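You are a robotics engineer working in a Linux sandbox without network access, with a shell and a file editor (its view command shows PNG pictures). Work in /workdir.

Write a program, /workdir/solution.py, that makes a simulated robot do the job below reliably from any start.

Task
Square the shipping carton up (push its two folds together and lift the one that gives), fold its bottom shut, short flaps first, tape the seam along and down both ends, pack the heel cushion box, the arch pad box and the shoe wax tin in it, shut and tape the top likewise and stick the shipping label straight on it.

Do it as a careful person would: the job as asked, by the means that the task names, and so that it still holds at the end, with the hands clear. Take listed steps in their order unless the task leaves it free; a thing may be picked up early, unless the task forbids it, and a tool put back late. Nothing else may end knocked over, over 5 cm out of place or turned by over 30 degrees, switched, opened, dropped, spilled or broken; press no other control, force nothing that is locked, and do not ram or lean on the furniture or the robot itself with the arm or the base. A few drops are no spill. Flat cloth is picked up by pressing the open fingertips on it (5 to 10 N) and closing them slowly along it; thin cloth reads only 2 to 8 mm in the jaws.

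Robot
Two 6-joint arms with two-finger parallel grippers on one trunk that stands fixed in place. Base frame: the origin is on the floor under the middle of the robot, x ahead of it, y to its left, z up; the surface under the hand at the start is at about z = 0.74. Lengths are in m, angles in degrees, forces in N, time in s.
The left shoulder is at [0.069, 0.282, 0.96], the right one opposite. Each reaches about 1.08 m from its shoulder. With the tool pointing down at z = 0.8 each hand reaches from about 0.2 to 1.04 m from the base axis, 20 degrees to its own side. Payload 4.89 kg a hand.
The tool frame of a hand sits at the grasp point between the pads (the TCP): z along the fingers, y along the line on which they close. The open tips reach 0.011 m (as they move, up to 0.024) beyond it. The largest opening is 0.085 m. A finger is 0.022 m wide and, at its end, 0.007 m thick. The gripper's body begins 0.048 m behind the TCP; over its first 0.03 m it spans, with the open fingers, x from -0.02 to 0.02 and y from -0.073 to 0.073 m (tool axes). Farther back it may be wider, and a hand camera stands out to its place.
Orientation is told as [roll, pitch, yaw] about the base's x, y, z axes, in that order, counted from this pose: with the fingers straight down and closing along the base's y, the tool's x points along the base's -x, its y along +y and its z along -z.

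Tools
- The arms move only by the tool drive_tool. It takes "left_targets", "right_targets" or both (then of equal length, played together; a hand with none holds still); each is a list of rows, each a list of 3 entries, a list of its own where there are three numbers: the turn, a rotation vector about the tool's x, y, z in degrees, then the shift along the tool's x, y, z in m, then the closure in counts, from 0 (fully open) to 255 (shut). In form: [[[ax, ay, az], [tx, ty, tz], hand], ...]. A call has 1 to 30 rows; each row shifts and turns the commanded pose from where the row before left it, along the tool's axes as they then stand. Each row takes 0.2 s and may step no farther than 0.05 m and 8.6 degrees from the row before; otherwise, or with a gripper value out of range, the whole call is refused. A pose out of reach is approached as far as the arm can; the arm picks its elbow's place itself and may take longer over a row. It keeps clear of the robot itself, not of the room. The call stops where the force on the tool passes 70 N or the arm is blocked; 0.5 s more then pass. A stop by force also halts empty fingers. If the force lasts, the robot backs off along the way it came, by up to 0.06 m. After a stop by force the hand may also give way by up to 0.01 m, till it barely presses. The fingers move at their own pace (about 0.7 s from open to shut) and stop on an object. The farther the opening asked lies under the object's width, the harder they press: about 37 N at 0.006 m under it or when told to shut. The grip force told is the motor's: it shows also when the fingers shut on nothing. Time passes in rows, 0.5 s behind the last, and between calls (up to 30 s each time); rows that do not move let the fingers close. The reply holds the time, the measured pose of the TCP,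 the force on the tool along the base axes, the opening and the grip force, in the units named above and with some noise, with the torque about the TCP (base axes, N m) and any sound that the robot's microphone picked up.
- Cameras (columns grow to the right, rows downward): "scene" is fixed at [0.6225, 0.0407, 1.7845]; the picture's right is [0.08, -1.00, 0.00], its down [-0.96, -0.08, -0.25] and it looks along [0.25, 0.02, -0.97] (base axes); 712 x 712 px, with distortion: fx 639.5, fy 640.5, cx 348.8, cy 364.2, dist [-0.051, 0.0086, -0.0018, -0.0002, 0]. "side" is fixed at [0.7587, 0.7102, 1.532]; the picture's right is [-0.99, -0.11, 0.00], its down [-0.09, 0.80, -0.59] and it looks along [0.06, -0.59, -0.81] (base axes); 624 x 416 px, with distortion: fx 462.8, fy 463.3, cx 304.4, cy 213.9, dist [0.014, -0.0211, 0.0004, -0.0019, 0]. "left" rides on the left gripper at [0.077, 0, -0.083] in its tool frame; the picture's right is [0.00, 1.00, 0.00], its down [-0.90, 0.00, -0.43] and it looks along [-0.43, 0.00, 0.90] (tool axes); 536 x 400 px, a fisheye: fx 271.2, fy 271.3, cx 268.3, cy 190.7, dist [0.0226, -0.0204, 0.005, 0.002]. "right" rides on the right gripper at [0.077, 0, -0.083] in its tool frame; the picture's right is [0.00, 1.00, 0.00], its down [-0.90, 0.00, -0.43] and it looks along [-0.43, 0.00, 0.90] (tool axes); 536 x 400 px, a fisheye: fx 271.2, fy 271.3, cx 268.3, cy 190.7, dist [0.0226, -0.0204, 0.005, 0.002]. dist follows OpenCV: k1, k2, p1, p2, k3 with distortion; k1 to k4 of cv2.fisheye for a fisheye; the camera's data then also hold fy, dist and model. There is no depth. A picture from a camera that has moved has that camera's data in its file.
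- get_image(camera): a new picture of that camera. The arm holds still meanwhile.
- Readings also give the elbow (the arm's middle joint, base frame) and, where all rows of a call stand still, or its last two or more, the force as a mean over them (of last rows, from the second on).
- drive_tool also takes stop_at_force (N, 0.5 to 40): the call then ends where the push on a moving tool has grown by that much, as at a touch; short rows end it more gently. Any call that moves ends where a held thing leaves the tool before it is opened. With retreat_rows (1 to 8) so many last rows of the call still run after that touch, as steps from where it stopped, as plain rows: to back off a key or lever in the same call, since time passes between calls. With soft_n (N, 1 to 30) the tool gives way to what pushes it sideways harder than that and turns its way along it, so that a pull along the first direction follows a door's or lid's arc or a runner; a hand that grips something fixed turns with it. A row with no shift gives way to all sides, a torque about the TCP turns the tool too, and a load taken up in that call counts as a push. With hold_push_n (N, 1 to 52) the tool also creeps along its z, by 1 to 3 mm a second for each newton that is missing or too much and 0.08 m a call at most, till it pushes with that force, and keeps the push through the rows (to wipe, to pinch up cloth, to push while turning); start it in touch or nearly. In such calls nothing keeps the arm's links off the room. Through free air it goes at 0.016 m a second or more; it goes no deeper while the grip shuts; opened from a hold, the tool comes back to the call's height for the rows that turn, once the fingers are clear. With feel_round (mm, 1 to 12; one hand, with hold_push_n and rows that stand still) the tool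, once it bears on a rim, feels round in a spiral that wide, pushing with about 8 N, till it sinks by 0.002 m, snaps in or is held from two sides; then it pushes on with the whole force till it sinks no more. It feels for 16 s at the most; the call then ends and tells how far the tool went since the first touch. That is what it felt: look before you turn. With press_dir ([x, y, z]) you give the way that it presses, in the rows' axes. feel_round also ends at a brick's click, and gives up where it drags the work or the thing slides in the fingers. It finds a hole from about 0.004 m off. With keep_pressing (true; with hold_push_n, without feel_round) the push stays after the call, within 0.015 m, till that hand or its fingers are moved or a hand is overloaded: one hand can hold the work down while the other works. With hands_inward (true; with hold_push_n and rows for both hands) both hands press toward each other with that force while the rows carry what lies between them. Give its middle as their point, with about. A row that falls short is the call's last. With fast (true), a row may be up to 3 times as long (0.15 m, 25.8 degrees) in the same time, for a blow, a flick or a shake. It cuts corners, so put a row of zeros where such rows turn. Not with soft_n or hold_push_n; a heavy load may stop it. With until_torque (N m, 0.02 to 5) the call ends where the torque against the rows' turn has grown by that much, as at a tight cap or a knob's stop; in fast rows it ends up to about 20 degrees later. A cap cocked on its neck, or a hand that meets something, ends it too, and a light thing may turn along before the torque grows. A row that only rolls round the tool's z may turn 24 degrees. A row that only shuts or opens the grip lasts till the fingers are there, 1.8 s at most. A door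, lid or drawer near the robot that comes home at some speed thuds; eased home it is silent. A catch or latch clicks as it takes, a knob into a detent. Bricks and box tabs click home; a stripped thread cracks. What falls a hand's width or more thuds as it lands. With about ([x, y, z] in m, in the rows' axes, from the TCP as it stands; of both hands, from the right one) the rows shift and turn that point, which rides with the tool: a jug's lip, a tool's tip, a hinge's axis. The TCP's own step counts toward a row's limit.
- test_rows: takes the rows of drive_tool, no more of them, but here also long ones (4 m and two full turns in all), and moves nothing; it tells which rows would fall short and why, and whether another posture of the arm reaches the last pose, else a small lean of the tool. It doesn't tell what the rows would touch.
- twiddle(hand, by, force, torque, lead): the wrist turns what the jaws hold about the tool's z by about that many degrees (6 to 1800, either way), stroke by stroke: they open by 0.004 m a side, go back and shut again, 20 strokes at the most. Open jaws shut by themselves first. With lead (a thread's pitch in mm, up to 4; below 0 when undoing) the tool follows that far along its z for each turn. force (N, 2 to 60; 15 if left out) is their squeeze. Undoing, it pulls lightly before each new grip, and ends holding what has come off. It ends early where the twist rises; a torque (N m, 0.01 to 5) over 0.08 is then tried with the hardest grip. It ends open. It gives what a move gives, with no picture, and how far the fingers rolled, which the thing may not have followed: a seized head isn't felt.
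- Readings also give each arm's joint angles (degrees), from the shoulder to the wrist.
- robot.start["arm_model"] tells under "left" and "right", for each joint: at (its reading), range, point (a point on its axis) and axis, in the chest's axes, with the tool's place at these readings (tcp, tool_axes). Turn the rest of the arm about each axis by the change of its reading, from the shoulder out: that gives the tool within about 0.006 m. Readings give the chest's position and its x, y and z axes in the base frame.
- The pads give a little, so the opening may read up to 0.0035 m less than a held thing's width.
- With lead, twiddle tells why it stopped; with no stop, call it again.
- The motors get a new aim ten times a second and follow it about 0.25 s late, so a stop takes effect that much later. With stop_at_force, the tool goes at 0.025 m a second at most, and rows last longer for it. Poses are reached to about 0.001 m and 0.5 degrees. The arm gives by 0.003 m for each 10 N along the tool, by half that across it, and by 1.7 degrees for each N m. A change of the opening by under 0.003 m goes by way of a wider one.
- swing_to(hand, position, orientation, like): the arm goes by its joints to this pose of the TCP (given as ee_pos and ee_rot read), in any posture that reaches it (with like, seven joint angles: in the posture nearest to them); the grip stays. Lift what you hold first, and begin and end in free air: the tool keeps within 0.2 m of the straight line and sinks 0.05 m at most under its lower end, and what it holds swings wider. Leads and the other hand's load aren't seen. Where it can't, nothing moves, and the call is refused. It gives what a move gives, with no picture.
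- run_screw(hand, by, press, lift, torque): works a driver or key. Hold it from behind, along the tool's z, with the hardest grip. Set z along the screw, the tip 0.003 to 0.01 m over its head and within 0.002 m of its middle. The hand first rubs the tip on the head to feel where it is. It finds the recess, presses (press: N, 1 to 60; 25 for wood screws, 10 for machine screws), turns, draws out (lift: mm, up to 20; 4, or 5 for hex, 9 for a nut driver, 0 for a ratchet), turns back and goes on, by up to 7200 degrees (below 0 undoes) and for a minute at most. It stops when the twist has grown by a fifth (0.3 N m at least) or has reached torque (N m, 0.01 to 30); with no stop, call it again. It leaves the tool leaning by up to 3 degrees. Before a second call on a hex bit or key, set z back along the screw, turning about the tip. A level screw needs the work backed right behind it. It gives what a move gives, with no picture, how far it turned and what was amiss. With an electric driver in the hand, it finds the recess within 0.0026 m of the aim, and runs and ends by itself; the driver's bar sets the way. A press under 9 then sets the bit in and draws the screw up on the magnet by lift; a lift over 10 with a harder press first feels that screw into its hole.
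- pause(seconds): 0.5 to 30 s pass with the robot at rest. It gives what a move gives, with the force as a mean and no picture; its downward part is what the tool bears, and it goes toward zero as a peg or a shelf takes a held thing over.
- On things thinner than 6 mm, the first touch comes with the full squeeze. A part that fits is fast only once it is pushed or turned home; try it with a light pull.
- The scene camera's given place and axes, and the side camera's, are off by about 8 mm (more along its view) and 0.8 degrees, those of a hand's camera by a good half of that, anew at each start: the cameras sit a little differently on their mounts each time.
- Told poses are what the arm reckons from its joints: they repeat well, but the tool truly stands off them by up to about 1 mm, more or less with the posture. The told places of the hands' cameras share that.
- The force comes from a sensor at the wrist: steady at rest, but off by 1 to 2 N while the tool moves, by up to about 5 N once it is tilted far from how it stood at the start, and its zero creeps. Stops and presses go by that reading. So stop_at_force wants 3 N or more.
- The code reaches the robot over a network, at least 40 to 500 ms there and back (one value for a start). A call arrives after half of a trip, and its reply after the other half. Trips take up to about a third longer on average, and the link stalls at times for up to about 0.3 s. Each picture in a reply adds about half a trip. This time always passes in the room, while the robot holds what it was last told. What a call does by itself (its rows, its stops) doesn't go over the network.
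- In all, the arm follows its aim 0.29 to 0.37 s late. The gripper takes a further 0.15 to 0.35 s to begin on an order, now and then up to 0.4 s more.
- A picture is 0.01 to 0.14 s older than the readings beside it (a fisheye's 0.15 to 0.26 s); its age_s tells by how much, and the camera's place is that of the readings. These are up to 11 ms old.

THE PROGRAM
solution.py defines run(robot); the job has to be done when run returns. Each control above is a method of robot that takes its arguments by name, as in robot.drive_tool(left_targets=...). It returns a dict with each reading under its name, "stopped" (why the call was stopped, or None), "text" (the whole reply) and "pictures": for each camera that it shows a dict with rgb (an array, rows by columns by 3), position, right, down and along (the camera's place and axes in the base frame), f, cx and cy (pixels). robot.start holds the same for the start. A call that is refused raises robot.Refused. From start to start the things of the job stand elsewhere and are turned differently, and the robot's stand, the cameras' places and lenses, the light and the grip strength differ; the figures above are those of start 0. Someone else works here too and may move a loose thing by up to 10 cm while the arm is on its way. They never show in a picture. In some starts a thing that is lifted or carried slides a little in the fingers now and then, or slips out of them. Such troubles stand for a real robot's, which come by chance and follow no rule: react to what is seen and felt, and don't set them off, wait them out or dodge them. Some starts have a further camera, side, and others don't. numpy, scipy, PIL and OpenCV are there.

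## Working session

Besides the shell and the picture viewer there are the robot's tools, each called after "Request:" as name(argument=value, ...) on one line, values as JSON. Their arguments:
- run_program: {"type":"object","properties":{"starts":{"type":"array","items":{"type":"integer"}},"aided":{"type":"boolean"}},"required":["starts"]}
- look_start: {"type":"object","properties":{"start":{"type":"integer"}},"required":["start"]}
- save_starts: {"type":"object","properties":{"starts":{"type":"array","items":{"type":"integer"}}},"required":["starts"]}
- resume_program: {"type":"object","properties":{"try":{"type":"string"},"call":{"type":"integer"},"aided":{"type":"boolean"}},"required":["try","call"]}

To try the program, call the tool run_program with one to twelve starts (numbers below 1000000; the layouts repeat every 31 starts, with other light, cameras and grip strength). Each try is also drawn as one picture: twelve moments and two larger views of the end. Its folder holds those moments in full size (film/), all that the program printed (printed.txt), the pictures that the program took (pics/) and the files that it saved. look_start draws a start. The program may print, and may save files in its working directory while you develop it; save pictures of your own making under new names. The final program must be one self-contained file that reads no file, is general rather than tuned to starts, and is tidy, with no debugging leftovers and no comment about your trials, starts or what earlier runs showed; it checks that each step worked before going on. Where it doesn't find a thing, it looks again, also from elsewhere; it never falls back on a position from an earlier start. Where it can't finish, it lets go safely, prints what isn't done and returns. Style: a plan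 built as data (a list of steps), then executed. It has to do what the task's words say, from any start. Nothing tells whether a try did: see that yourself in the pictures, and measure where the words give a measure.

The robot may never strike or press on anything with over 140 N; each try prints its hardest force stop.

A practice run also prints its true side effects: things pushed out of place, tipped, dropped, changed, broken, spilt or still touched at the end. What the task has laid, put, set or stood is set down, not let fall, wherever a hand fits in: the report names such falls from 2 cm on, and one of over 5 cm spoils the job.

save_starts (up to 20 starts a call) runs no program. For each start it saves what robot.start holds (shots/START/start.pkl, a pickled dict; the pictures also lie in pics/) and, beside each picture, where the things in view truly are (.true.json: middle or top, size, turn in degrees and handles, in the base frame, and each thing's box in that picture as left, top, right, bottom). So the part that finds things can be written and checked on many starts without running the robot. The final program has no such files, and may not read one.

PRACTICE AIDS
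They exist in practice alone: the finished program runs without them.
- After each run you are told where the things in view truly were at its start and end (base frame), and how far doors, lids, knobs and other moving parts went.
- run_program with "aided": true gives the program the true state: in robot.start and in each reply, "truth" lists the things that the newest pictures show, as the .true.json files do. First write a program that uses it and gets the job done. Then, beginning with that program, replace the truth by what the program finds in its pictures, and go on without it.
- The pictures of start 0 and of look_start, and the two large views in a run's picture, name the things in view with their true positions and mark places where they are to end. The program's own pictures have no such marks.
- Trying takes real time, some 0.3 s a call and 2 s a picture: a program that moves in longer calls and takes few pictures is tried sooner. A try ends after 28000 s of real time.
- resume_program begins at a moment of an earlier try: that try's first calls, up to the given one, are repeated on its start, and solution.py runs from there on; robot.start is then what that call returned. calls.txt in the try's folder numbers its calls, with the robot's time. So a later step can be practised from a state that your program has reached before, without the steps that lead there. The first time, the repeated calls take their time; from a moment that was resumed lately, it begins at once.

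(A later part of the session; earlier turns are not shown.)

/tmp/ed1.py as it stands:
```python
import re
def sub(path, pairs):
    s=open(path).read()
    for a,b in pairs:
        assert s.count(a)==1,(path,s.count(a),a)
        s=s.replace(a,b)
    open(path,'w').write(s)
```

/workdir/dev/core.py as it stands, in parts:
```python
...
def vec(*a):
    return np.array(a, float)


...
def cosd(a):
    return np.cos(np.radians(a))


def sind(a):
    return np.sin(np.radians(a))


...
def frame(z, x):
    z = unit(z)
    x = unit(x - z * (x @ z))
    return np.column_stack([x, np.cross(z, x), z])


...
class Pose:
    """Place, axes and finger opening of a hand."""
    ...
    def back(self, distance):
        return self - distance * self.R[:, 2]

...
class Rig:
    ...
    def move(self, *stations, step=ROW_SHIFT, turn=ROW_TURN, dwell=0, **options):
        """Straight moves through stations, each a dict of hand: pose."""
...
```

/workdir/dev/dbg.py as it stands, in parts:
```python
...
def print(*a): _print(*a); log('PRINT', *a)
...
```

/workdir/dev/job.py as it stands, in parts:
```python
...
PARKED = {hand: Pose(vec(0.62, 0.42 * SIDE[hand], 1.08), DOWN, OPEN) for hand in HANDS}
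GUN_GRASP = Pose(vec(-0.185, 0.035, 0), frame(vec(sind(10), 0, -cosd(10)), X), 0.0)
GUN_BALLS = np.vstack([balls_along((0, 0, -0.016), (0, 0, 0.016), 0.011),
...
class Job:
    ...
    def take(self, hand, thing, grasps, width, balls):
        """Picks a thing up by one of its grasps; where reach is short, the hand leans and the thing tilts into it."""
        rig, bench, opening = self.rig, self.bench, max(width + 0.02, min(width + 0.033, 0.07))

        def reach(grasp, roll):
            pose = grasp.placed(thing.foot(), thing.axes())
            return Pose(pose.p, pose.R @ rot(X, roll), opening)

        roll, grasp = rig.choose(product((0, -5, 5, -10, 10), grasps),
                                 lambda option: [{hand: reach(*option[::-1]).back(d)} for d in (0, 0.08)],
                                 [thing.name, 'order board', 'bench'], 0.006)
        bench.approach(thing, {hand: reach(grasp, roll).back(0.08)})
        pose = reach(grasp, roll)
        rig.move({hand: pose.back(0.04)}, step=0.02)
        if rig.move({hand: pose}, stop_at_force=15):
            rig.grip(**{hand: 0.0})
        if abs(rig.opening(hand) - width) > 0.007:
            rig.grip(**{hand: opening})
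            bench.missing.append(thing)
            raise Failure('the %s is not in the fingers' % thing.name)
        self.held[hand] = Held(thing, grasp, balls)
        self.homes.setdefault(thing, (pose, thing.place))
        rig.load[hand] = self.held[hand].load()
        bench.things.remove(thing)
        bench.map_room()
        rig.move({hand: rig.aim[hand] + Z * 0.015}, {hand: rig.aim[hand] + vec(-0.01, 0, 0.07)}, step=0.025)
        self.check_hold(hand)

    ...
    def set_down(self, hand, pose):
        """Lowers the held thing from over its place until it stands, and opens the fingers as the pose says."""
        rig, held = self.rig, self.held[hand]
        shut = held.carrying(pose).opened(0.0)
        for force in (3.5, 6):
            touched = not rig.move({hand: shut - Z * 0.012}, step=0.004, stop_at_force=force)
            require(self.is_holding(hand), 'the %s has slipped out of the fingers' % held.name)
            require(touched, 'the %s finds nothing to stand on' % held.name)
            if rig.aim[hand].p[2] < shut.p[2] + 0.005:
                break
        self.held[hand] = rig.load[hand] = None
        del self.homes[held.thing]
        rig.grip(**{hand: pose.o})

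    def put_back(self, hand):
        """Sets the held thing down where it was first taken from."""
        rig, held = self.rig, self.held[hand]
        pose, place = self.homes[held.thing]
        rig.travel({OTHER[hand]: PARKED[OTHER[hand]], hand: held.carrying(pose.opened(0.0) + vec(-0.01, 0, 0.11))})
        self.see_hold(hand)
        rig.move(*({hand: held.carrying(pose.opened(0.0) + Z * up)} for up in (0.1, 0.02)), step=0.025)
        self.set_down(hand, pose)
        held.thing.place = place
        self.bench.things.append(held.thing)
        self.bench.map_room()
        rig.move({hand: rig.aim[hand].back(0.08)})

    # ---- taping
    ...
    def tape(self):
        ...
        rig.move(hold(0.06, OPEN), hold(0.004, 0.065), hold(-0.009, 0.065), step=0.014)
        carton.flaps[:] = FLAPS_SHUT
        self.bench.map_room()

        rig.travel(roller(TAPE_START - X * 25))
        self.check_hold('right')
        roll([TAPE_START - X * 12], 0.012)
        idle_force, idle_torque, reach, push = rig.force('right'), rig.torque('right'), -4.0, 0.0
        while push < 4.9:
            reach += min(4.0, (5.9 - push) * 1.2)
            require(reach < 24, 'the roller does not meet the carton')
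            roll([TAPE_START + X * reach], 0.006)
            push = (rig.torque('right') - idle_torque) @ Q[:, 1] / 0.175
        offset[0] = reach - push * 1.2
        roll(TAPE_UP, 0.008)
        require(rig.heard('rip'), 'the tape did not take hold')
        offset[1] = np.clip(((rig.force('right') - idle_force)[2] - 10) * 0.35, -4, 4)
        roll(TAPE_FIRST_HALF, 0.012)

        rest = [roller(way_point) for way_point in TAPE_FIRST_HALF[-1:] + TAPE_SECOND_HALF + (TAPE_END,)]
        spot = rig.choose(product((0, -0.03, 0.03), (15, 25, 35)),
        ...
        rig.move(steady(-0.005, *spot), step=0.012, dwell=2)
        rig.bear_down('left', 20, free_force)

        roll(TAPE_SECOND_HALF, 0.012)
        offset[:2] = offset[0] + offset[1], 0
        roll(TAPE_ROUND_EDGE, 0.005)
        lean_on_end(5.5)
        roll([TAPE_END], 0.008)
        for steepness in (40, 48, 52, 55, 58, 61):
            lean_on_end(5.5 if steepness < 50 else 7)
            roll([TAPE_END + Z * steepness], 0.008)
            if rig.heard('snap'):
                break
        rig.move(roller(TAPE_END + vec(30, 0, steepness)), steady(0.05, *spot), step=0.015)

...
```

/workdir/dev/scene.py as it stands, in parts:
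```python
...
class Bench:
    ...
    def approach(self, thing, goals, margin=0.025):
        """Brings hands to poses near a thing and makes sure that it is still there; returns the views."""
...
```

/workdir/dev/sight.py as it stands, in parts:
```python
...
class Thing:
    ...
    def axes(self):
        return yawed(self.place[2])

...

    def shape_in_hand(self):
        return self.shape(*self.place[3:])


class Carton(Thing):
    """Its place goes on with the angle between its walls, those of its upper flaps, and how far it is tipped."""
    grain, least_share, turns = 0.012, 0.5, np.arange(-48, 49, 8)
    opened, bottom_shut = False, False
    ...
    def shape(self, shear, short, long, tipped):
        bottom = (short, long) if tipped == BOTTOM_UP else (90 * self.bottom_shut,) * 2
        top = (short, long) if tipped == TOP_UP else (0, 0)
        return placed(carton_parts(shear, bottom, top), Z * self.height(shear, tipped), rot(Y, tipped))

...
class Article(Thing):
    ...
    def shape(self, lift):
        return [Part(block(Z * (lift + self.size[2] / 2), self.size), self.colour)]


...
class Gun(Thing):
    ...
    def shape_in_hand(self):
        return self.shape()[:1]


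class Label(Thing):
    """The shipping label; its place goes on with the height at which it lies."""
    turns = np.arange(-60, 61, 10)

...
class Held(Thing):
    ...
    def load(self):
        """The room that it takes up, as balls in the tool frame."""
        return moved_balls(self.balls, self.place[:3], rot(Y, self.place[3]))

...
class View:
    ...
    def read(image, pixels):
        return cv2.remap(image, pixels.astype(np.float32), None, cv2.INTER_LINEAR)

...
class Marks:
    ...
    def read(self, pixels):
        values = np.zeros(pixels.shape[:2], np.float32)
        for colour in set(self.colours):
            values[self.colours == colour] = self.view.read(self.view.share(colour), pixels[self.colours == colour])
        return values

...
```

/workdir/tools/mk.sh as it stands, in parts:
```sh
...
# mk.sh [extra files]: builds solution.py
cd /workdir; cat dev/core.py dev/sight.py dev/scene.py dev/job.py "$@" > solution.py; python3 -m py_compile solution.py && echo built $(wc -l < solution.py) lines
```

View /workdir/v/a.png

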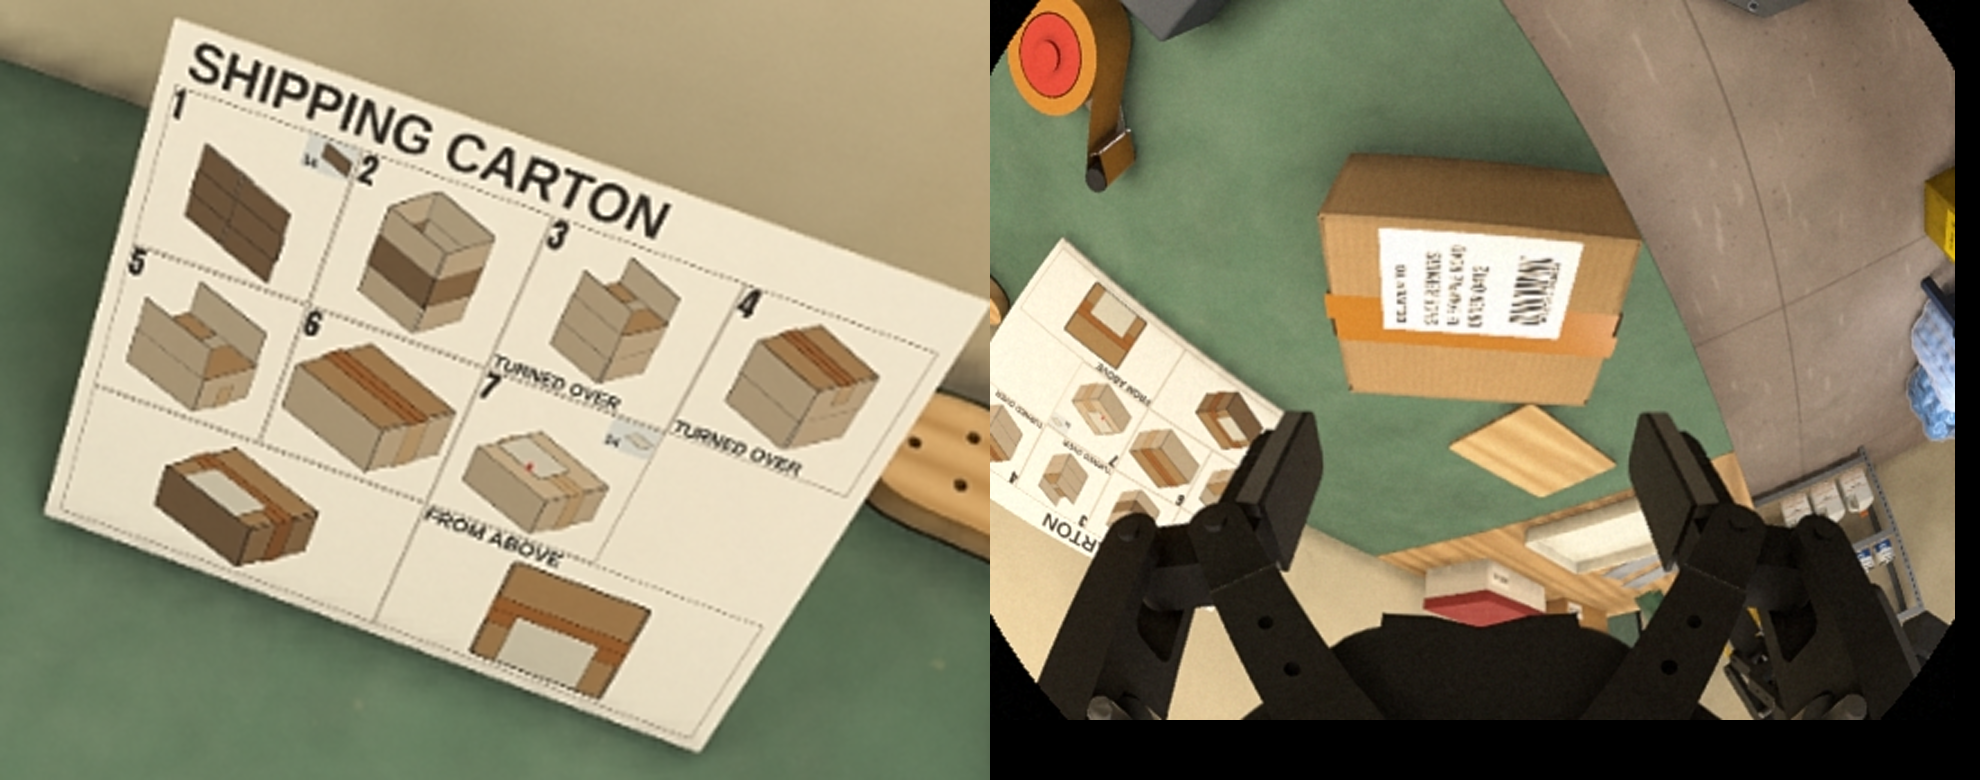

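```bash
cd /workdir && grep -n "== step 8" runs/031_start22/log.txt | head -3; awk '/== step 8/{f=1} f' runs/031_start22/log.txt | cut -c1-190 | head -90; cat tools/dry2.py | head -70
```

```text
80:== step 8 tape the bottom after call 117 rss 328
== step 8 tape the bottom after call 117 rss 328
118 235.3 take:1442/tr/ap[21] |r 920 -356 848 F0.5 0.8 0.6 o55.1 T-0.14 0.06 0.02 g0
   loc#20 tape gun 943.8 -159.2 93.1 | sh 0.85 fm 20 n 113 fits 1 cpu 0.1 | err 1.9 -1.2 0.1
122 238.4 take:1444[2] |r 919 -352 808 F1.0 0.3 0.5 o55.1 T-0.05 0.13 0.03 g0
123 240.9 take:1445[1] |r 918 -346 769 F0.8 -0.2 0.6 o55.1 T0.02 0.11 0.02 g0
124 243.2 take:1446/gr[1] |r 919 -346 769 F0.5 -0.3 1.1 o22.0 T-0.05 0.08 -0.04 g24
125 244.8 take:1456[4] |r 909 -346 838 F1.2 1.1 -3.2 o22.0 T-0.37 0.03 0.00 g24
   HELD#21 tape gun 6.1 -0.1 16.0 -12.1 share 0.97 firm 12 seen 29
FAILURE the tape gun has slid in the fingers [('tape', 1538), ('take_gun', 1510), ('take', 1457), ('check_hold', 1477), ('require', 1908), ('require', 26)]
PRINT Trouble while trying to tape the bottom: the tape gun has slid in the fingers.
129 249.2 free_hands:1716[4] |r 910 -352 897 F-0.4 0.8 -3.8 o22.0
130 251.9 put_back:1498/tr[8] |l 621 421 1079 F0.4 -0.4 0.3 o85.3 |r 910 -357 891 F1.2 0.2 -4.1 o22.0
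   HELD#22 tape gun 6.5 -0.1 20.3 -12.9 share 0.94 firm 13 seen 31
133 255.3 put_back:1500[5] |r 920 -360 805 F1.6 -0.4 -2.5 o22.0
134 257.8 set_down:1485[8] |r 920 -360 773 F0.9 -1.3 0.1 o22.0
PRINT Trouble while trying to tape the bottom: the tape gun finds nothing to stand on.
136 260.6 free_hands:1716[4] |r 921 -376 829 F1.6 1.3 -3.4 o22.0
137 262.3 put_back:1498/tr[3] |l 621 421 1079 F0.7 -0.3 0.2 o85.3 |r 910 -360 894 F0.1 0.2 -3.7 o22.0
   HELD#23 tape gun 6.1 -0.2 22.4 -12.7 share 0.94 firm 13 seen 31
140 265.7 put_back:1500[5] |r 919 -360 807 F1.7 0.6 -1.3 o22.0
141 267.0 set_down:1485[8] |r 920 -361 806 F0.9 1.0 -3.0 o22.0 STOP in row 3 (right hand): the force on the tool changed
142 269.5 set_down:1485[8] |r 919 -360 776 F0.5 0.2 -0.9 o22.0
PRINT Trouble while trying to tape the bottom: the tape gun finds nothing to stand on.
144 272.4 free_hands:1716[4] |r 920 -375 832 F1.1 0.0 -3.8 o22.0
145 274.0 put_back:1498/tr[3] |l 620 420 1080 F0.7 -0.3 0.4 o85.3 |r 910 -359 897 F1.0 0.6 -3.9 o22.0
   HELD#24 tape gun 6.7 0.1 23.1 -12.8 share 0.91 firm 13 seen 32
148 277.4 put_back:1500[5] |r 920 -361 809 F1.2 0.2 -0.1 o22.0
149 278.7 set_down:1485[8] |r 919 -361 807 F0.0 -0.3 -3.0 o22.0 STOP in row 3 (right hand): the force on the tool changed
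150 281.2 set_down:1485[8] |r 920 -361 776 F1.1 -0.3 -1.0 o22.0
PRINT Trouble while trying to tape the bottom: the tape gun finds nothing to stand on.
152 284.0 free_hands:1716[4] |r 920 -376 832 F0.9 0.7 -3.8 o22.0
153 285.7 put_back:1498/tr[3] |l 620 420 1080 F0.3 -0.4 0.4 o85.3 |r 910 -360 897 F0.7 0.4 -4.1 o22.0
   HELD#25 tape gun 6.8 0.2 22.5 -13.0 share 0.88 firm 13 seen 33
156 289.2 put_back:1500[5] |r 920 -361 808 F0.6 1.0 -1.0 o22.0
157 290.4 set_down:1485[8] |r 920 -361 806 F1.6 0.8 -2.7 o22.0 STOP in row 3 (right hand): the force on the tool changed
158 292.9 set_down:1485[8] |r 919 -361 776 F1.1 0.7 -0.7 o22.0
PRINT Trouble while trying to tape the bottom: the tape gun finds nothing to stand on.
160 295.7 free_hands:1716[4] |r 920 -376 832 F0.9 0.9 -4.0 o22.0
161 297.4 put_back:1498/tr[3] |l 620 420 1080 F0.8 -0.3 0.2 o85.3 |r 909 -360 898 F2.0 -0.4 -3.9 o22.0
   HELD#26 tape gun 6.7 -0.2 23.2 -13.0 share 0.91 firm 13 seen 32
164 300.8 put_back:1500[5] |r 920 -361 809 F0.1 -0.9 -0.3 o22.0
165 302.1 set_down:1485[8] |r 919 -361 806 F1.0 1.0 -2.4 o22.0 STOP in row 3 (right hand): the force on the tool changed
166 304.6 set_down:1485[8] |r 920 -362 777 F0.7 -0.4 -0.8 o22.0
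PRINT Trouble while trying to tape the bottom: the tape gun finds nothing to stand on.
168 307.4 free_hands:1716[4] |r 921 -376 833 F1.1 -0.3 -4.0 o22.0
169 309.1 put_back:1498/tr[3] |l 620 420 1081 F0.7 -0.5 0.1 o85.3 |r 910 -360 898 F0.7 0.3 -4.2 o22.0
   HELD#27 tape gun 7.0 -0.2 23.8 -12.6 share 0.94 firm 13 seen 31
172 312.4 put_back:1500[5] |r 920 -362 810 F0.9 -0.4 -2.0 o22.0
173 313.8 set_down:1485[8] |r 920 -362 807 F1.6 1.5 -3.0 o22.0 STOP in row 3 (right hand): the force on the tool changed
174 316.2 set_down:1485[8] |r 919 -361 777 F0.5 0.8 -1.0 o22.0
175 317.8 let_go:1736[1] |r 919 -362 768 F1.0 0.0 -1.2 o22.0 STOP in row 1 (right hand): the force on the tool changed
176 319.7 let_go:1738/gr[1] |r 919 -362 768 F1.1 0.2 1.2 o85.3
177 321.1 let_go:1739[3] |r 919 -361 869 F0.3 0.0 0.6 o85.3
178 324.6 withdraw:1698/tr[12] |l 620 420 1080 F0.3 0.0 0.2 o85.3 |r 620 -417 1081 F0.9 -0.2 0.2 o85.3
PRINT Not done: tape the bottom; put the gun back; check the bottom tape; lay the carton on its side; stand it top up; turn its top seam to the gun; pack the heel cushion box; pack the arch 
# dry2.py starts... : kinematic dry run of the whole plan with stubbed vision
import sys,os,time,pickle,builtins
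src=''.join(open('/workdir/dev/%s.py'%n).read() for n in('core','sight','scene','job'))
exec(compile(src,'solution.py','exec'))
TR=pickle.load(open('/workdir/tools/truth2.pkl','rb')); np.set_printoptions(precision=3,suppress=True,linewidth=200)
VERB=os.environ.get('V'); LIM=float(os.environ.get('LIM',0.003))
class Fake:
    def __init__(s,st):
        s.t=0; s.n=0; s.pics=0; s.P={h:Pose(st[h+'_ee_pos'],Rotation.from_euler('xyz',st[h+'_ee_rot'],degrees=True).as_matrix()@DOWN,st[h+'_opening']) for h in HANDS}; s.job=None; s.tq=0; s.start=s.rd(); s.notes={}; s.width=None
    def rd(s):
        d={'t':s.t,'stopped':None,'text':'heard: rip, snap'}; s.tq+=0.6
        for h in HANDS:
            d[h+'_ee_pos']=s.P[h].p.tolist(); d[h+'_ee_rot']=Rotation.from_matrix(s.P[h].R@DOWN).as_euler('xyz',degrees=True).tolist(); d[h+'_opening']=s.P[h].o; d[h+'_contact_force']=[0,0,0]; d[h+'_ft_torque']=[-s.tq*.64,-s.tq*.77,0]
            if s.job and s.width and s.width[0]==h and s.P[h].o<s.width[1]: d[h+'_opening']=s.width[1]
        return d
    def pause(s,seconds): s.t+=seconds+0.3; return s.rd()
    def drive_tool(s,left_targets=None,right_targets=None,**kw):
        T={h:t for h,t in zip(HANDS,(left_targets,right_targets)) if t}; s.n+=1; n=len(next(iter(T.values()))); worst={}; rig=s.job.rig
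        f=sys._getframe().f_back; trav=False
        while f.f_code.co_name in('play','move','travel','grip','roll','approach'): trav|=f.f_code.co_name=='travel'; f=f.f_back
        for i in range(n):
            for h,t in T.items():
                a,d,g=t[i]; P=s.P[h]
                assert np.linalg.norm(d)<=0.05 and np.linalg.norm(a)<=8.6,(a,d)
                q0=joints(h,P); s.P[h]=P=Pose(P.p+P.R@d,P.R@Rotation.from_rotvec(np.radians(a)).as_matrix(),OPEN*(1-g/255)); q=joints(h,P)
                if slack(q)<-2: worst[h+' limit']=np.round(q)
                if np.abs(q-q0).max()>30: worst[h+' jump']=np.round(q-q0)
            if i%2 and i<n-1: continue
            B={h:rig.body(h,s.P[h].opened(max(s.P[h].o,s.width[1] if s.width and s.width[0]==h and rig.load[h] is not None else 0))) for h in HANDS}
            G={'arms':ball_gap(*B.values())}; G.update({h[0]+'-'+k:b.gap(B[h]) for h in T for k,b in rig.room.items()})
            for k,v in G.items():
                if k[2:]=='carton' and not trav and f.f_code.co_name not in('pack','set_down'): continue
                if k[2:]=='bench' and f.f_code.co_name in('open_up','make_room','set_square','take','set_down','put_back'): continue
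                if f.f_code.co_name in('take','set_down','put_back') and (k[2:] in('order board',) or f.f_code.co_name=='take' and k[2:]==f.f_locals['thing'].name and (n==1 or k[2]=='s')): continue
                if f.f_code.co_name=='set_down' and k[2:]=='carton': v=rig.room['carton'].gap(B[k[0]=='l' and 'left' or 'right'][lambda_(B[k[0]=='l' and 'left' or 'right'])]) if 0 else rig.room['carton'].gap((lambda b:b[b[:,2]>TABLE+0.035])(B['left' if k[0]=='l' else 'right']))
                if f.f_code.co_name=='label' and k=='r-label feeder': continue
                if v<LIM: worst[k]=round(float(min(v,worst.get(k,1))),4)
        s.t+=0.2*n+0.8
        if worst: print('   !!',s.title,'|',f.f_code.co_name,f.f_lineno,'travel' if trav else '',worst)
        r=s.rd()
        if f.f_code.co_name=='set_down' and 'stop_at_force' in kw: r['stopped']='touch'
        return r
def true_places(b,T):
    t=T['shipping carton inside']; y=t['yaw']+90; c=np.array(t['top'])+yawed(y)@vec(0.045,-0.09,0); b.carton.place[:3]=c[0],c[1],y
    ok=True
    for th,n in [(b.gun,'red tape gun'),(b.feeder,'shipping label'),(b.board,'arch pad box')]+[(g,g.name) for g in b.goods.values()]:
        t=T.get(n)
        if not t and n=='shipping label' and 'label feeder' in T: t=dict(T['label feeder']); t['centre']=np.array(t['centre'])-yawed(t['yaw']+90)@X*0.014
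        if not t: print('missing',n); ok=False; continue
        c=np.array(t['centre']); y=t['yaw']
        if th is b.gun: c=c-yawed(y)@vec(-0.1425,0.0515,0)
        if th is b.feeder: y+=90
        th.place[:3]=c[0],c[1],y; b.things.append(th)
    b.things.append(b.carton); b.back=back_of_bench(max(1.02,b.gun.place[0]+0.07),b.carton.place[1]+0.27); b.map_room(); b.surveyed=True; return ok
def shoot(self,*c): self.rig.pause(); self.rig.robot.t+=0.5*len(c); self.rig.robot.pics+=len(c); return []
Bench.shoot=shoot; Bench.locate=lambda *a,**k:True
Job.see_hold=lambda self,h: self.bench.shoot(h)
refine=lambda *a,**k: Fit(0,0,0,0)
Rig.bear_down=Bench.calibrate=lambda *a: None
_take=Job.take
def take(self,hand,thing,grasp,width,*a): self.rig.robot.width=(hand,width); _take(self,hand,thing,grasp,width,*a)
Job.take=take
_sd=Job.set_down
def sd(self,*a): _sd(self,*a); self.rig.robot.width=None
Job.set_down=sd
_choose=Rig.choose
def choose(self,options,stations,ignore=(),enough=0.02):
    o=_choose(self,options,stations,ignore,enough); l=self.leeway(stations(o),ignore)
    if (VERB or l<min(enough-0.004,0.008)) and not isinstance(o,Pose) and not(isinstance(o,tuple) and isinstance(o[1],Pose)): print('      choose',self.robot.title,o,'%.3f'%l)
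    return o
```

```bash
cd /workdir && cat > /tmp/ed2.py <<'E'
exec(open('/tmp/ed1.py').read().split('\nsub(')[0])
sub('dev/job.py',[
("GUN_GRASP = Pose(vec(-0.185, 0.035, 0), frame(vec(sind(10), 0, -cosd(10)), X), 0.0)",
 "GUN_GRASP = Pose(vec(-0.173, 0.035, 0), frame(vec(sind(10), 0, -cosd(10)), X), 0.0)"),
("""        bench.approach(thing, {hand: reach(grasp, roll).back(0.08)})
        pose = reach(grasp, roll)
        rig.move({hand: pose.back(0.04)}, step=0.02)
        if rig.move({hand: pose}, stop_at_force=15):
""","""        bench.approach(thing, {hand: reach(grasp, roll).back(0.08) - thing.sidestep()})
        pose = reach(grasp, roll)
        rig.move({hand: pose.back(0.04) - thing.sidestep()}, step=0.02)
        if rig.move({hand: pose - thing.sidestep()}, {hand: pose}, stop_at_force=15):
"""),
("shut - Z * 0.012}, step=0.004","shut - Z * 0.025}, step=0.004"),
("        rig.move({hand: rig.aim[hand].back(0.08)})\n","        rig.move(*({hand: rig.aim[hand].back(distance) - held.thing.sidestep()} for distance in (0, 0.08)))\n"),
("""        while push < 4.9:
            reach += min(4.0, (5.9 - push) * 1.2)
""","""        wanted = min(4.9, 0.15 * rig.reading['right_grip_force'])
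        while push < wanted:
            reach += min(4.0, (wanted + 1 - push) * 1.2)
"""),
("@ Q[:, 1] / 0.175","@ Q[:, 1] / 0.164"),
("(40, 48, 52, 55, 58, 61)","(40, 48, 52, 55, 58, 61, 65, 70)"),
])
sub('dev/sight.py',[
("""    def shape_in_hand(self):
        return self.shape(*self.place[3:])
""","""    def shape_in_hand(self):
        return self.shape(*self.place[3:])

    def sidestep(self):
        \"\"\"How the open fingers, once they are down beside it, move to where they grip it.\"\"\"
        return np.zeros(3)
"""),
("""        return self.shape()[:1]
""","""        return self.shape()[:1]

    def sidestep(self):
        \"\"\"The fingers come up against the roll, which keeps the gun from tipping between them.\"\"\"
        return self.axes()[:, 0] * 0.009
"""),
])
E
python3 /tmp/ed2.py && sed -i "s/d\[h+'_contact_force'\]=\[0,0,0\];/d[h+'_contact_force']=[0,0,0]; d[h+'_grip_force']=35;/" tools/dry2.py && cat tools/dryall.sh && time tools/dryall.sh 2>&1 | cut -c1-200 | tail -120
```

```text
#!/bin/bash
cd /workdir; export OMP_NUM_THREADS=1 OPENBLAS_NUM_THREADS=1
python3 tools/dry2.py $(seq 0 15) > /tmp/d1.txt 2>&1 & python3 tools/dry2.py $(seq 16 30) > /tmp/d2.txt 2>&1; wait
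cat /tmp/d1.txt /tmp/d2.txt | awk '/== start/{h=$3;next} /^   flat/{f=$0;next} /^   calls/{next} {if(h!=""){print "== " h f; h=""} print}' | cut -c1-190
== 11   flat [ 0.815 -0.009  5.   ] -> [array([ 0.75 ,  0.039, -7.   ])] work [0.735 0.04 ]
   !! tape the bottom | take 1458  {'r-tape gun': -0.0023}
   !! pack the heel cushion box | pack 1643  {'l-carton': -0.0}
   !! pack the heel cushion box | set_down 1498  {'l-carton': -0.0}
   !! tape the top | take 1458  {'r-tape gun': -0.0023}
   !! peel the label off the feeder | peel_label 1666  {'r-label feeder': 0.0004}
== 12   flat [ 0.776 -0.01  17.   ] -> [array([ 0.75 , -0.022,  0.   ])] work [0.735 0.   ]
   !! tape the bottom | take 1458  {'r-tape gun': -0.0013}
   !! pack the heel cushion box | pack 1643  {'l-carton': -0.0}
   !! pack the heel cushion box | set_down 1498  {'l-carton': -0.0}
   !! tape the top | take 1458  {'r-tape gun': -0.0013}
   !! peel the label off the feeder | peel_label 1666  {'r-label feeder': 0.0004}
== 13   flat [ 0.832 -0.089  1.   ] -> [array([ 0.81 , -0.069,  7.   ])] work [ 0.735 -0.07 ]
   !! tape the bottom | take 1458  {'r-tape gun': -0.0013}
   !! pack the heel cushion box | pack 1643  {'l-carton': -0.0}
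   !! pack the heel cushion box | set_down 1498  {'l-carton': -0.0}
   !! tape the top | take 1458  {'r-tape gun': -0.0013}
   !! peel the label off the feeder | peel_label 1666  {'r-label feeder': 0.0004}
      choose stick the label on [ 0. -8.  0.] 0.007
== 14   flat [0.838 0.08  0.   ] -> [array([0.75, 0.08, 0.  ])] work [0.735 0.045]
   !! tape the bottom | take 1458  {'r-tape gun': -0.0013}
   !! pack the heel cushion box | pack 1643  {'l-carton': 0.0}
   !! pack the heel cushion box | set_down 1498  {'l-carton': 0.0}
   !! tape the top | take 1458  {'r-tape gun': -0.0013}
   !! peel the label off the feeder | peel_label 1666  {'r-label feeder': 0.0004}
== 15   flat [0.788 0.08  0.   ] -> [] work [0.735 0.045]
   !! tape the bottom | take 1458  {'r-tape gun': -0.0013}
   !! pack the heel cushion box | pack 1643  {'l-carton': -0.0}
   !! pack the heel cushion box | set_down 1498  {'l-carton': -0.0}
   !! tape the top | take 1458  {'r-tape gun': -0.0013}
   !! peel the label off the feeder | peel_label 1666  {'r-label feeder': 0.0004}
== 16   flat [ 0.794 -0.089 27.   ] -> [array([ 0.75 , -0.053,  0.   ])] work [ 0.735 -0.03 ]
   !! tape the bottom | take 1458  {'r-tape gun': -0.0013}
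   !! pack the heel cushion box | pack 1643  {'l-carton': -0.0}
   !! pack the heel cushion box | set_down 1498  {'l-carton': -0.0}
   !! tape the top | take 1458  {'r-tape gun': -0.0013}
   !! peel the label off the feeder | peel_label 1666  {'r-label feeder': 0.0004}
== 17   flat [ 0.792 -0.053 -1.   ] -> [array([ 0.75 , -0.025,  0.   ])] work [ 0.735 -0.01 ]
   !! tape the bottom | take 1458  {'r-tape gun': -0.0013}
   !! pack the heel cushion box | pack 1643  {'l-carton': -0.0}
   !! pack the heel cushion box | set_down 1498  {'l-carton': -0.0}
   !! tape the top | take 1458  {'r-tape gun': -0.0013}
   !! peel the label off the feeder | peel_label 1666  {'r-label feeder': 0.0004}
== 18   flat [ 0.834  0.162 12.   ] -> [array([0.75 , 0.182, 0.   ])] work [0.735 0.145]
   !! tape the bottom | take 1458  {'r-tape gun': -0.0013}
   !! pack the heel cushion box | pack 1643  {'l-carton': 0.0}
   !! pack the heel cushion box | set_down 1498  {'l-carton': 0.0}
   !! tape the top | take 1458  {'r-tape gun': -0.0013}
   !! peel the label off the feeder | peel_label 1666  {'r-label feeder': 0.0004}
== 19   flat [ 0.853  0.022 16.   ] -> [array([0.81, 0.01, 0.  ])] work [0.735 0.025]
   !! push the folds together and lift one | open_up 1298  {'l-order board': -0.002}
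   !! tape the bottom | take 1458  {'r-tape gun': -0.0013}
   !! pack the heel cushion box | pack 1643  {'l-carton': -0.0}
   !! pack the heel cushion box | set_down 1498  {'l-carton': -0.0}
   !! tape the top | take 1458  {'r-tape gun': -0.0013}
   !! peel the label off the feeder | peel_label 1666  {'r-label feeder': 0.0004}
== 20   flat [ 0.813  0.038 -3.   ] -> [array([0.75 , 0.046, 0.   ])] work [0.735 0.04 ]
   !! set the carton square | set_square 1322  {'r-label feeder': -0.0034}
   !! set the carton square | set_square 1325  {'r-label feeder': -0.0022}
   !! tape the bottom | take 1458  {'r-tape gun': -0.0013}
   !! pack the heel cushion box | pack 1643  {'l-carton': -0.0}
   !! pack the heel cushion box | set_down 1498  {'l-carton': -0.0}
   !! tape the top | take 1458  {'r-tape gun': -0.0013}
   !! peel the label off the feeder | peel_label 1666  {'r-label feeder': 0.0004}
== 21   flat [ 0.811 -0.072 -9.   ] -> [array([ 0.75 , -0.024,  0.   ])] work [ 0.735 -0.005]
   !! tape the bottom | take 1458  {'r-tape gun': -0.0013}
   !! pack the heel cushion box | pack 1643  {'l-carton': -0.0}
   !! pack the heel cushion box | set_down 1498  {'l-carton': -0.0}
   !! tape the top | take 1458  {'r-tape gun': -0.0013}
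   !! peel the label off the feeder | peel_label 1666  {'r-label feeder': 0.0004}
== 22   flat [  0.797   0.058 -27.   ] -> [array([0.75 , 0.066, 0.   ])] work [0.735 0.04 ]
   !! tape the bottom | take 1458  {'r-tape gun': -0.0013}
   !! pack the heel cushion box | pack 1643  {'l-carton': -0.0}
   !! pack the heel cushion box | set_down 1498  {'l-carton': -0.0}
   !! tape the top | take 1458  {'r-tape gun': -0.0013}
   !! peel the label off the feeder | peel_label 1666  {'r-label feeder': 0.0004}
== 23   flat [ 0.747  0.088 -7.   ] -> [] work [0.735 0.05 ]
   !! tape the bottom | take 1458  {'r-tape gun': -0.0013}
   !! pack the heel cushion box | pack 1643  {'l-carton': -0.0}
   !! pack the heel cushion box | set_down 1498  {'l-carton': -0.0}
   !! tape the top | take 1458  {'r-tape gun': -0.0013}
   !! peel the label off the feeder | peel_label 1666  {'r-label feeder': 0.0004}
== 24   flat [  0.814   0.172 -13.   ] -> [array([0.795, 0.216, 0.   ])] work [0.735 0.155]
   FAIL set the carton square there is no room for the arms [('set_square', 1320), ('choose', 68), ('choose', 353), ('require', 26)]
== 25   flat [ 0.788 -0.02   0.   ] -> [] work [0.735 0.04 ]
   !! tape the bottom | take 1458  {'r-tape gun': -0.0013}
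   !! pack the heel cushion box | pack 1643  {'l-carton': -0.0}
   !! pack the heel cushion box | set_down 1498  {'l-carton': -0.0}
   !! tape the top | take 1458  {'r-tape gun': -0.0013}
   !! peel the label off the feeder | peel_label 1666  {'r-label feeder': 0.0004}
== 26   flat [ 0.849 -0.011 23.   ] -> [array([0.75 , 0.041, 0.   ])] work [0.735 0.04 ]
   !! tape the bottom | take 1458  {'r-tape gun': -0.0013}
   !! pack the heel cushion box | pack 1643  {'l-carton': -0.0}
   !! pack the heel cushion box | set_down 1498  {'l-carton': -0.0}
   !! tape the top | take 1458  {'r-tape gun': -0.0013}
   !! peel the label off the feeder | peel_label 1666  {'r-label feeder': 0.0004}
== 27   flat [ 0.843 -0.039  3.   ] -> [array([ 0.75 , -0.003,  0.   ])] work [ 0.735 -0.02 ]
   !! tape the bottom | take 1458  {'r-tape gun': -0.0013}
   !! pack the heel cushion box | pack 1643  {'l-carton': -0.0}
   !! pack the heel cushion box | set_down 1498  {'l-carton': -0.0}
   !! tape the top | take 1458  {'r-tape gun': -0.0013}
   !! peel the label off the feeder | peel_label 1666  {'r-label feeder': 0.0004}
== 28   flat [ 0.818  0.119 -2.   ] -> [array([0.81 , 0.147, 7.   ])] work [0.735 0.14 ]
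   !! tape the bottom | take 1458  {'r-tape gun': -0.0013}
   !! pack the heel cushion box | pack 1643  {'l-carton': -0.0}
   !! pack the heel cushion box | set_down 1498  {'l-carton': -0.0}
   !! tape the top | take 1458  {'r-tape gun': -0.0013}
   !! peel the label off the feeder | peel_label 1666  {'r-label feeder': 0.0004}
== 29   flat [  0.812  -0.071 -40.   ] -> [array([ 0.75 , -0.003,  0.   ])] work [0.735 0.01 ]
   !! tape the bottom | take 1458  {'r-tape gun': -0.0013}
   !! pack the heel cushion box | pack 1643  {'l-carton': -0.0}
   !! pack the heel cushion box | set_down 1498  {'l-carton': -0.0}
   !! tape the top | take 1458  {'r-tape gun': -0.0013}
   !! peel the label off the feeder | peel_label 1666  {'r-label feeder': 0.0004}
== 30   flat [ 0.838 -0.093  4.   ] -> [array([ 0.765, -0.069, -7.   ])] work [ 0.735 -0.06 ]
   !! tape the bottom | take 1458  {'r-tape gun': -0.0013}
   !! pack the heel cushion box | pack 1643  {'l-carton': -0.0}
   !! pack the heel cushion box | set_down 1498  {'l-carton': -0.0}
   !! tape the top | take 1458  {'r-tape gun': -0.0013}
   !! peel the label off the feeder | peel_label 1666  {'r-label feeder': 0.0004}
real	6m7.082s
user	11m11.429s
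sys	0m0.371s
```

```bash
cd /workdir && cat /tmp/d1.txt /tmp/d2.txt | grep -v "r-tape gun': -0.00[012]\|'l-carton': -\?0.0}\|'r-label feeder': 0.0004" | awk '/== start/{h=$3;next} /^   flat/{f=$0;next} /^   calls/{next} {if(h!=""){print "== " h f; h=""} print}' | cut -c1-190; sed -n 70,120p tools/dry2.py; python3 - <<'E'
import pickle
TR=pickle.load(open('/workdir/tools/truth2.pkl','rb'))
for s in (19,20,24,18,28):
    T=TR[s]; print(s,{k:(v['centre'][:2],v['yaw']) for k,v in T.items() if k in('red tape gun','label feeder','arch pad box','shipping carton')})
E
```

```text
== 3   flat [ 0.788 -0.07   0.   ] -> [] work [ 0.735 -0.07 ]
      choose stick the label on [ 0. -8.  0.] 0.007
== 6   flat [ 0.788 -0.07   0.   ] -> [array([ 0.765, -0.074,  0.   ])] work [ 0.735 -0.07 ]
      choose stick the label on [ 0. -8.  0.] 0.007
== 13   flat [ 0.832 -0.089  1.   ] -> [array([ 0.81 , -0.069,  7.   ])] work [ 0.735 -0.07 ]
      choose stick the label on [ 0. -8.  0.] 0.007
== 19   flat [ 0.853  0.022 16.   ] -> [array([0.81, 0.01, 0.  ])] work [0.735 0.025]
   !! push the folds together and lift one | open_up 1298  {'l-order board': -0.002}
== 20   flat [ 0.813  0.038 -3.   ] -> [array([0.75 , 0.046, 0.   ])] work [0.735 0.04 ]
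   !! set the carton square | set_square 1322  {'r-label feeder': -0.0034}
   !! set the carton square | set_square 1325  {'r-label feeder': -0.0022}
== 24   flat [  0.814   0.172 -13.   ] -> [array([0.795, 0.216, 0.   ])] work [0.735 0.155]
   FAIL set the carton square there is no room for the arms [('set_square', 1320), ('choose', 68), ('choose', 353), ('require', 26)]
    return o
Rig.choose=choose
if __name__=='__main__':
  for s in map(int,sys.argv[1:]):
    st=pickle.load(open(f'/workdir/shots/{s}/start.pkl','rb')); F=Fake(st); F.job=job=Job(F); t0=time.process_time(); print('== start',s); F.title='survey'
    job.rig.travel({h: camera_pose(vec(0.55, 0.03 + 0.3 * SIDE[h], 1.2), vec(0.82, 0.03 + 0.28 * SIDE[h], TABLE)) for h in HANDS})
    if not true_places(job.bench,TR[s]): continue
    print('   flat',job.carton.place[:3],'->',job.sliding_way()[-1:],'work',job.work_place())
    for step in PLAN[1:]:
        F.title=step.title; t1=F.t; c1=time.process_time()
        try: step.action(job,*step.arguments)
        except Failure as e:
            import traceback; print('   FAIL',step.title,e,[(f.name,f.lineno) for f in traceback.extract_tb(e.__traceback__)][1:]); break
        if VERB: print('   %-40s sim %.0f cpu %.1f'%(step.title,F.t-t1,time.process_time()-c1))
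    print('   calls',F.n,'pics',F.pics,'sim',round(F.t),'cpu',round(time.process_time()-t0,1))
19 {'shipping carton': ([0.828, 0.108], -74.0), 'arch pad box': ([0.722, 0.347], 178.0), 'label feeder': ([0.702, -0.27], -63.0), 'red tape gun': ([0.88, -0.346], 87.0)}
20 {'shipping carton': ([0.817, 0.128], -93.0), 'arch pad box': ([0.782, 0.352], 80.0), 'label feeder': ([0.74, -0.263], -94.0), 'red tape gun': ([0.8940343308381955, -0.3307689209275161], np.float64(94.5972708130651))}
24 {'shipping carton': ([0.834, 0.259], -103.0), 'arch pad box': ([0.757, 0.566], 130.0), 'label feeder': ([0.726, -0.122], -55.0), 'red tape gun': ([0.8854200612869001, -0.2216620943033522], np.float64(89.26012747285297))}
18 {'shipping carton': ([0.815, 0.251], -78.0), 'arch pad box': ([0.935, 0.514], -6.0), 'label feeder': ([0.726, -0.15], -79.0), 'red tape gun': ([0.8853205427976015, -0.26996398972789415], np.float64(88.80644397573397))}
28 {'arch pad box': ([0.736, 0.489], -154.0), 'label feeder': ([0.69, -0.141], -100.0), 'red tape gun': ([0.898, -0.266], 95.0), 'shipping carton': ([0.821, 0.209], -92.0)}
```

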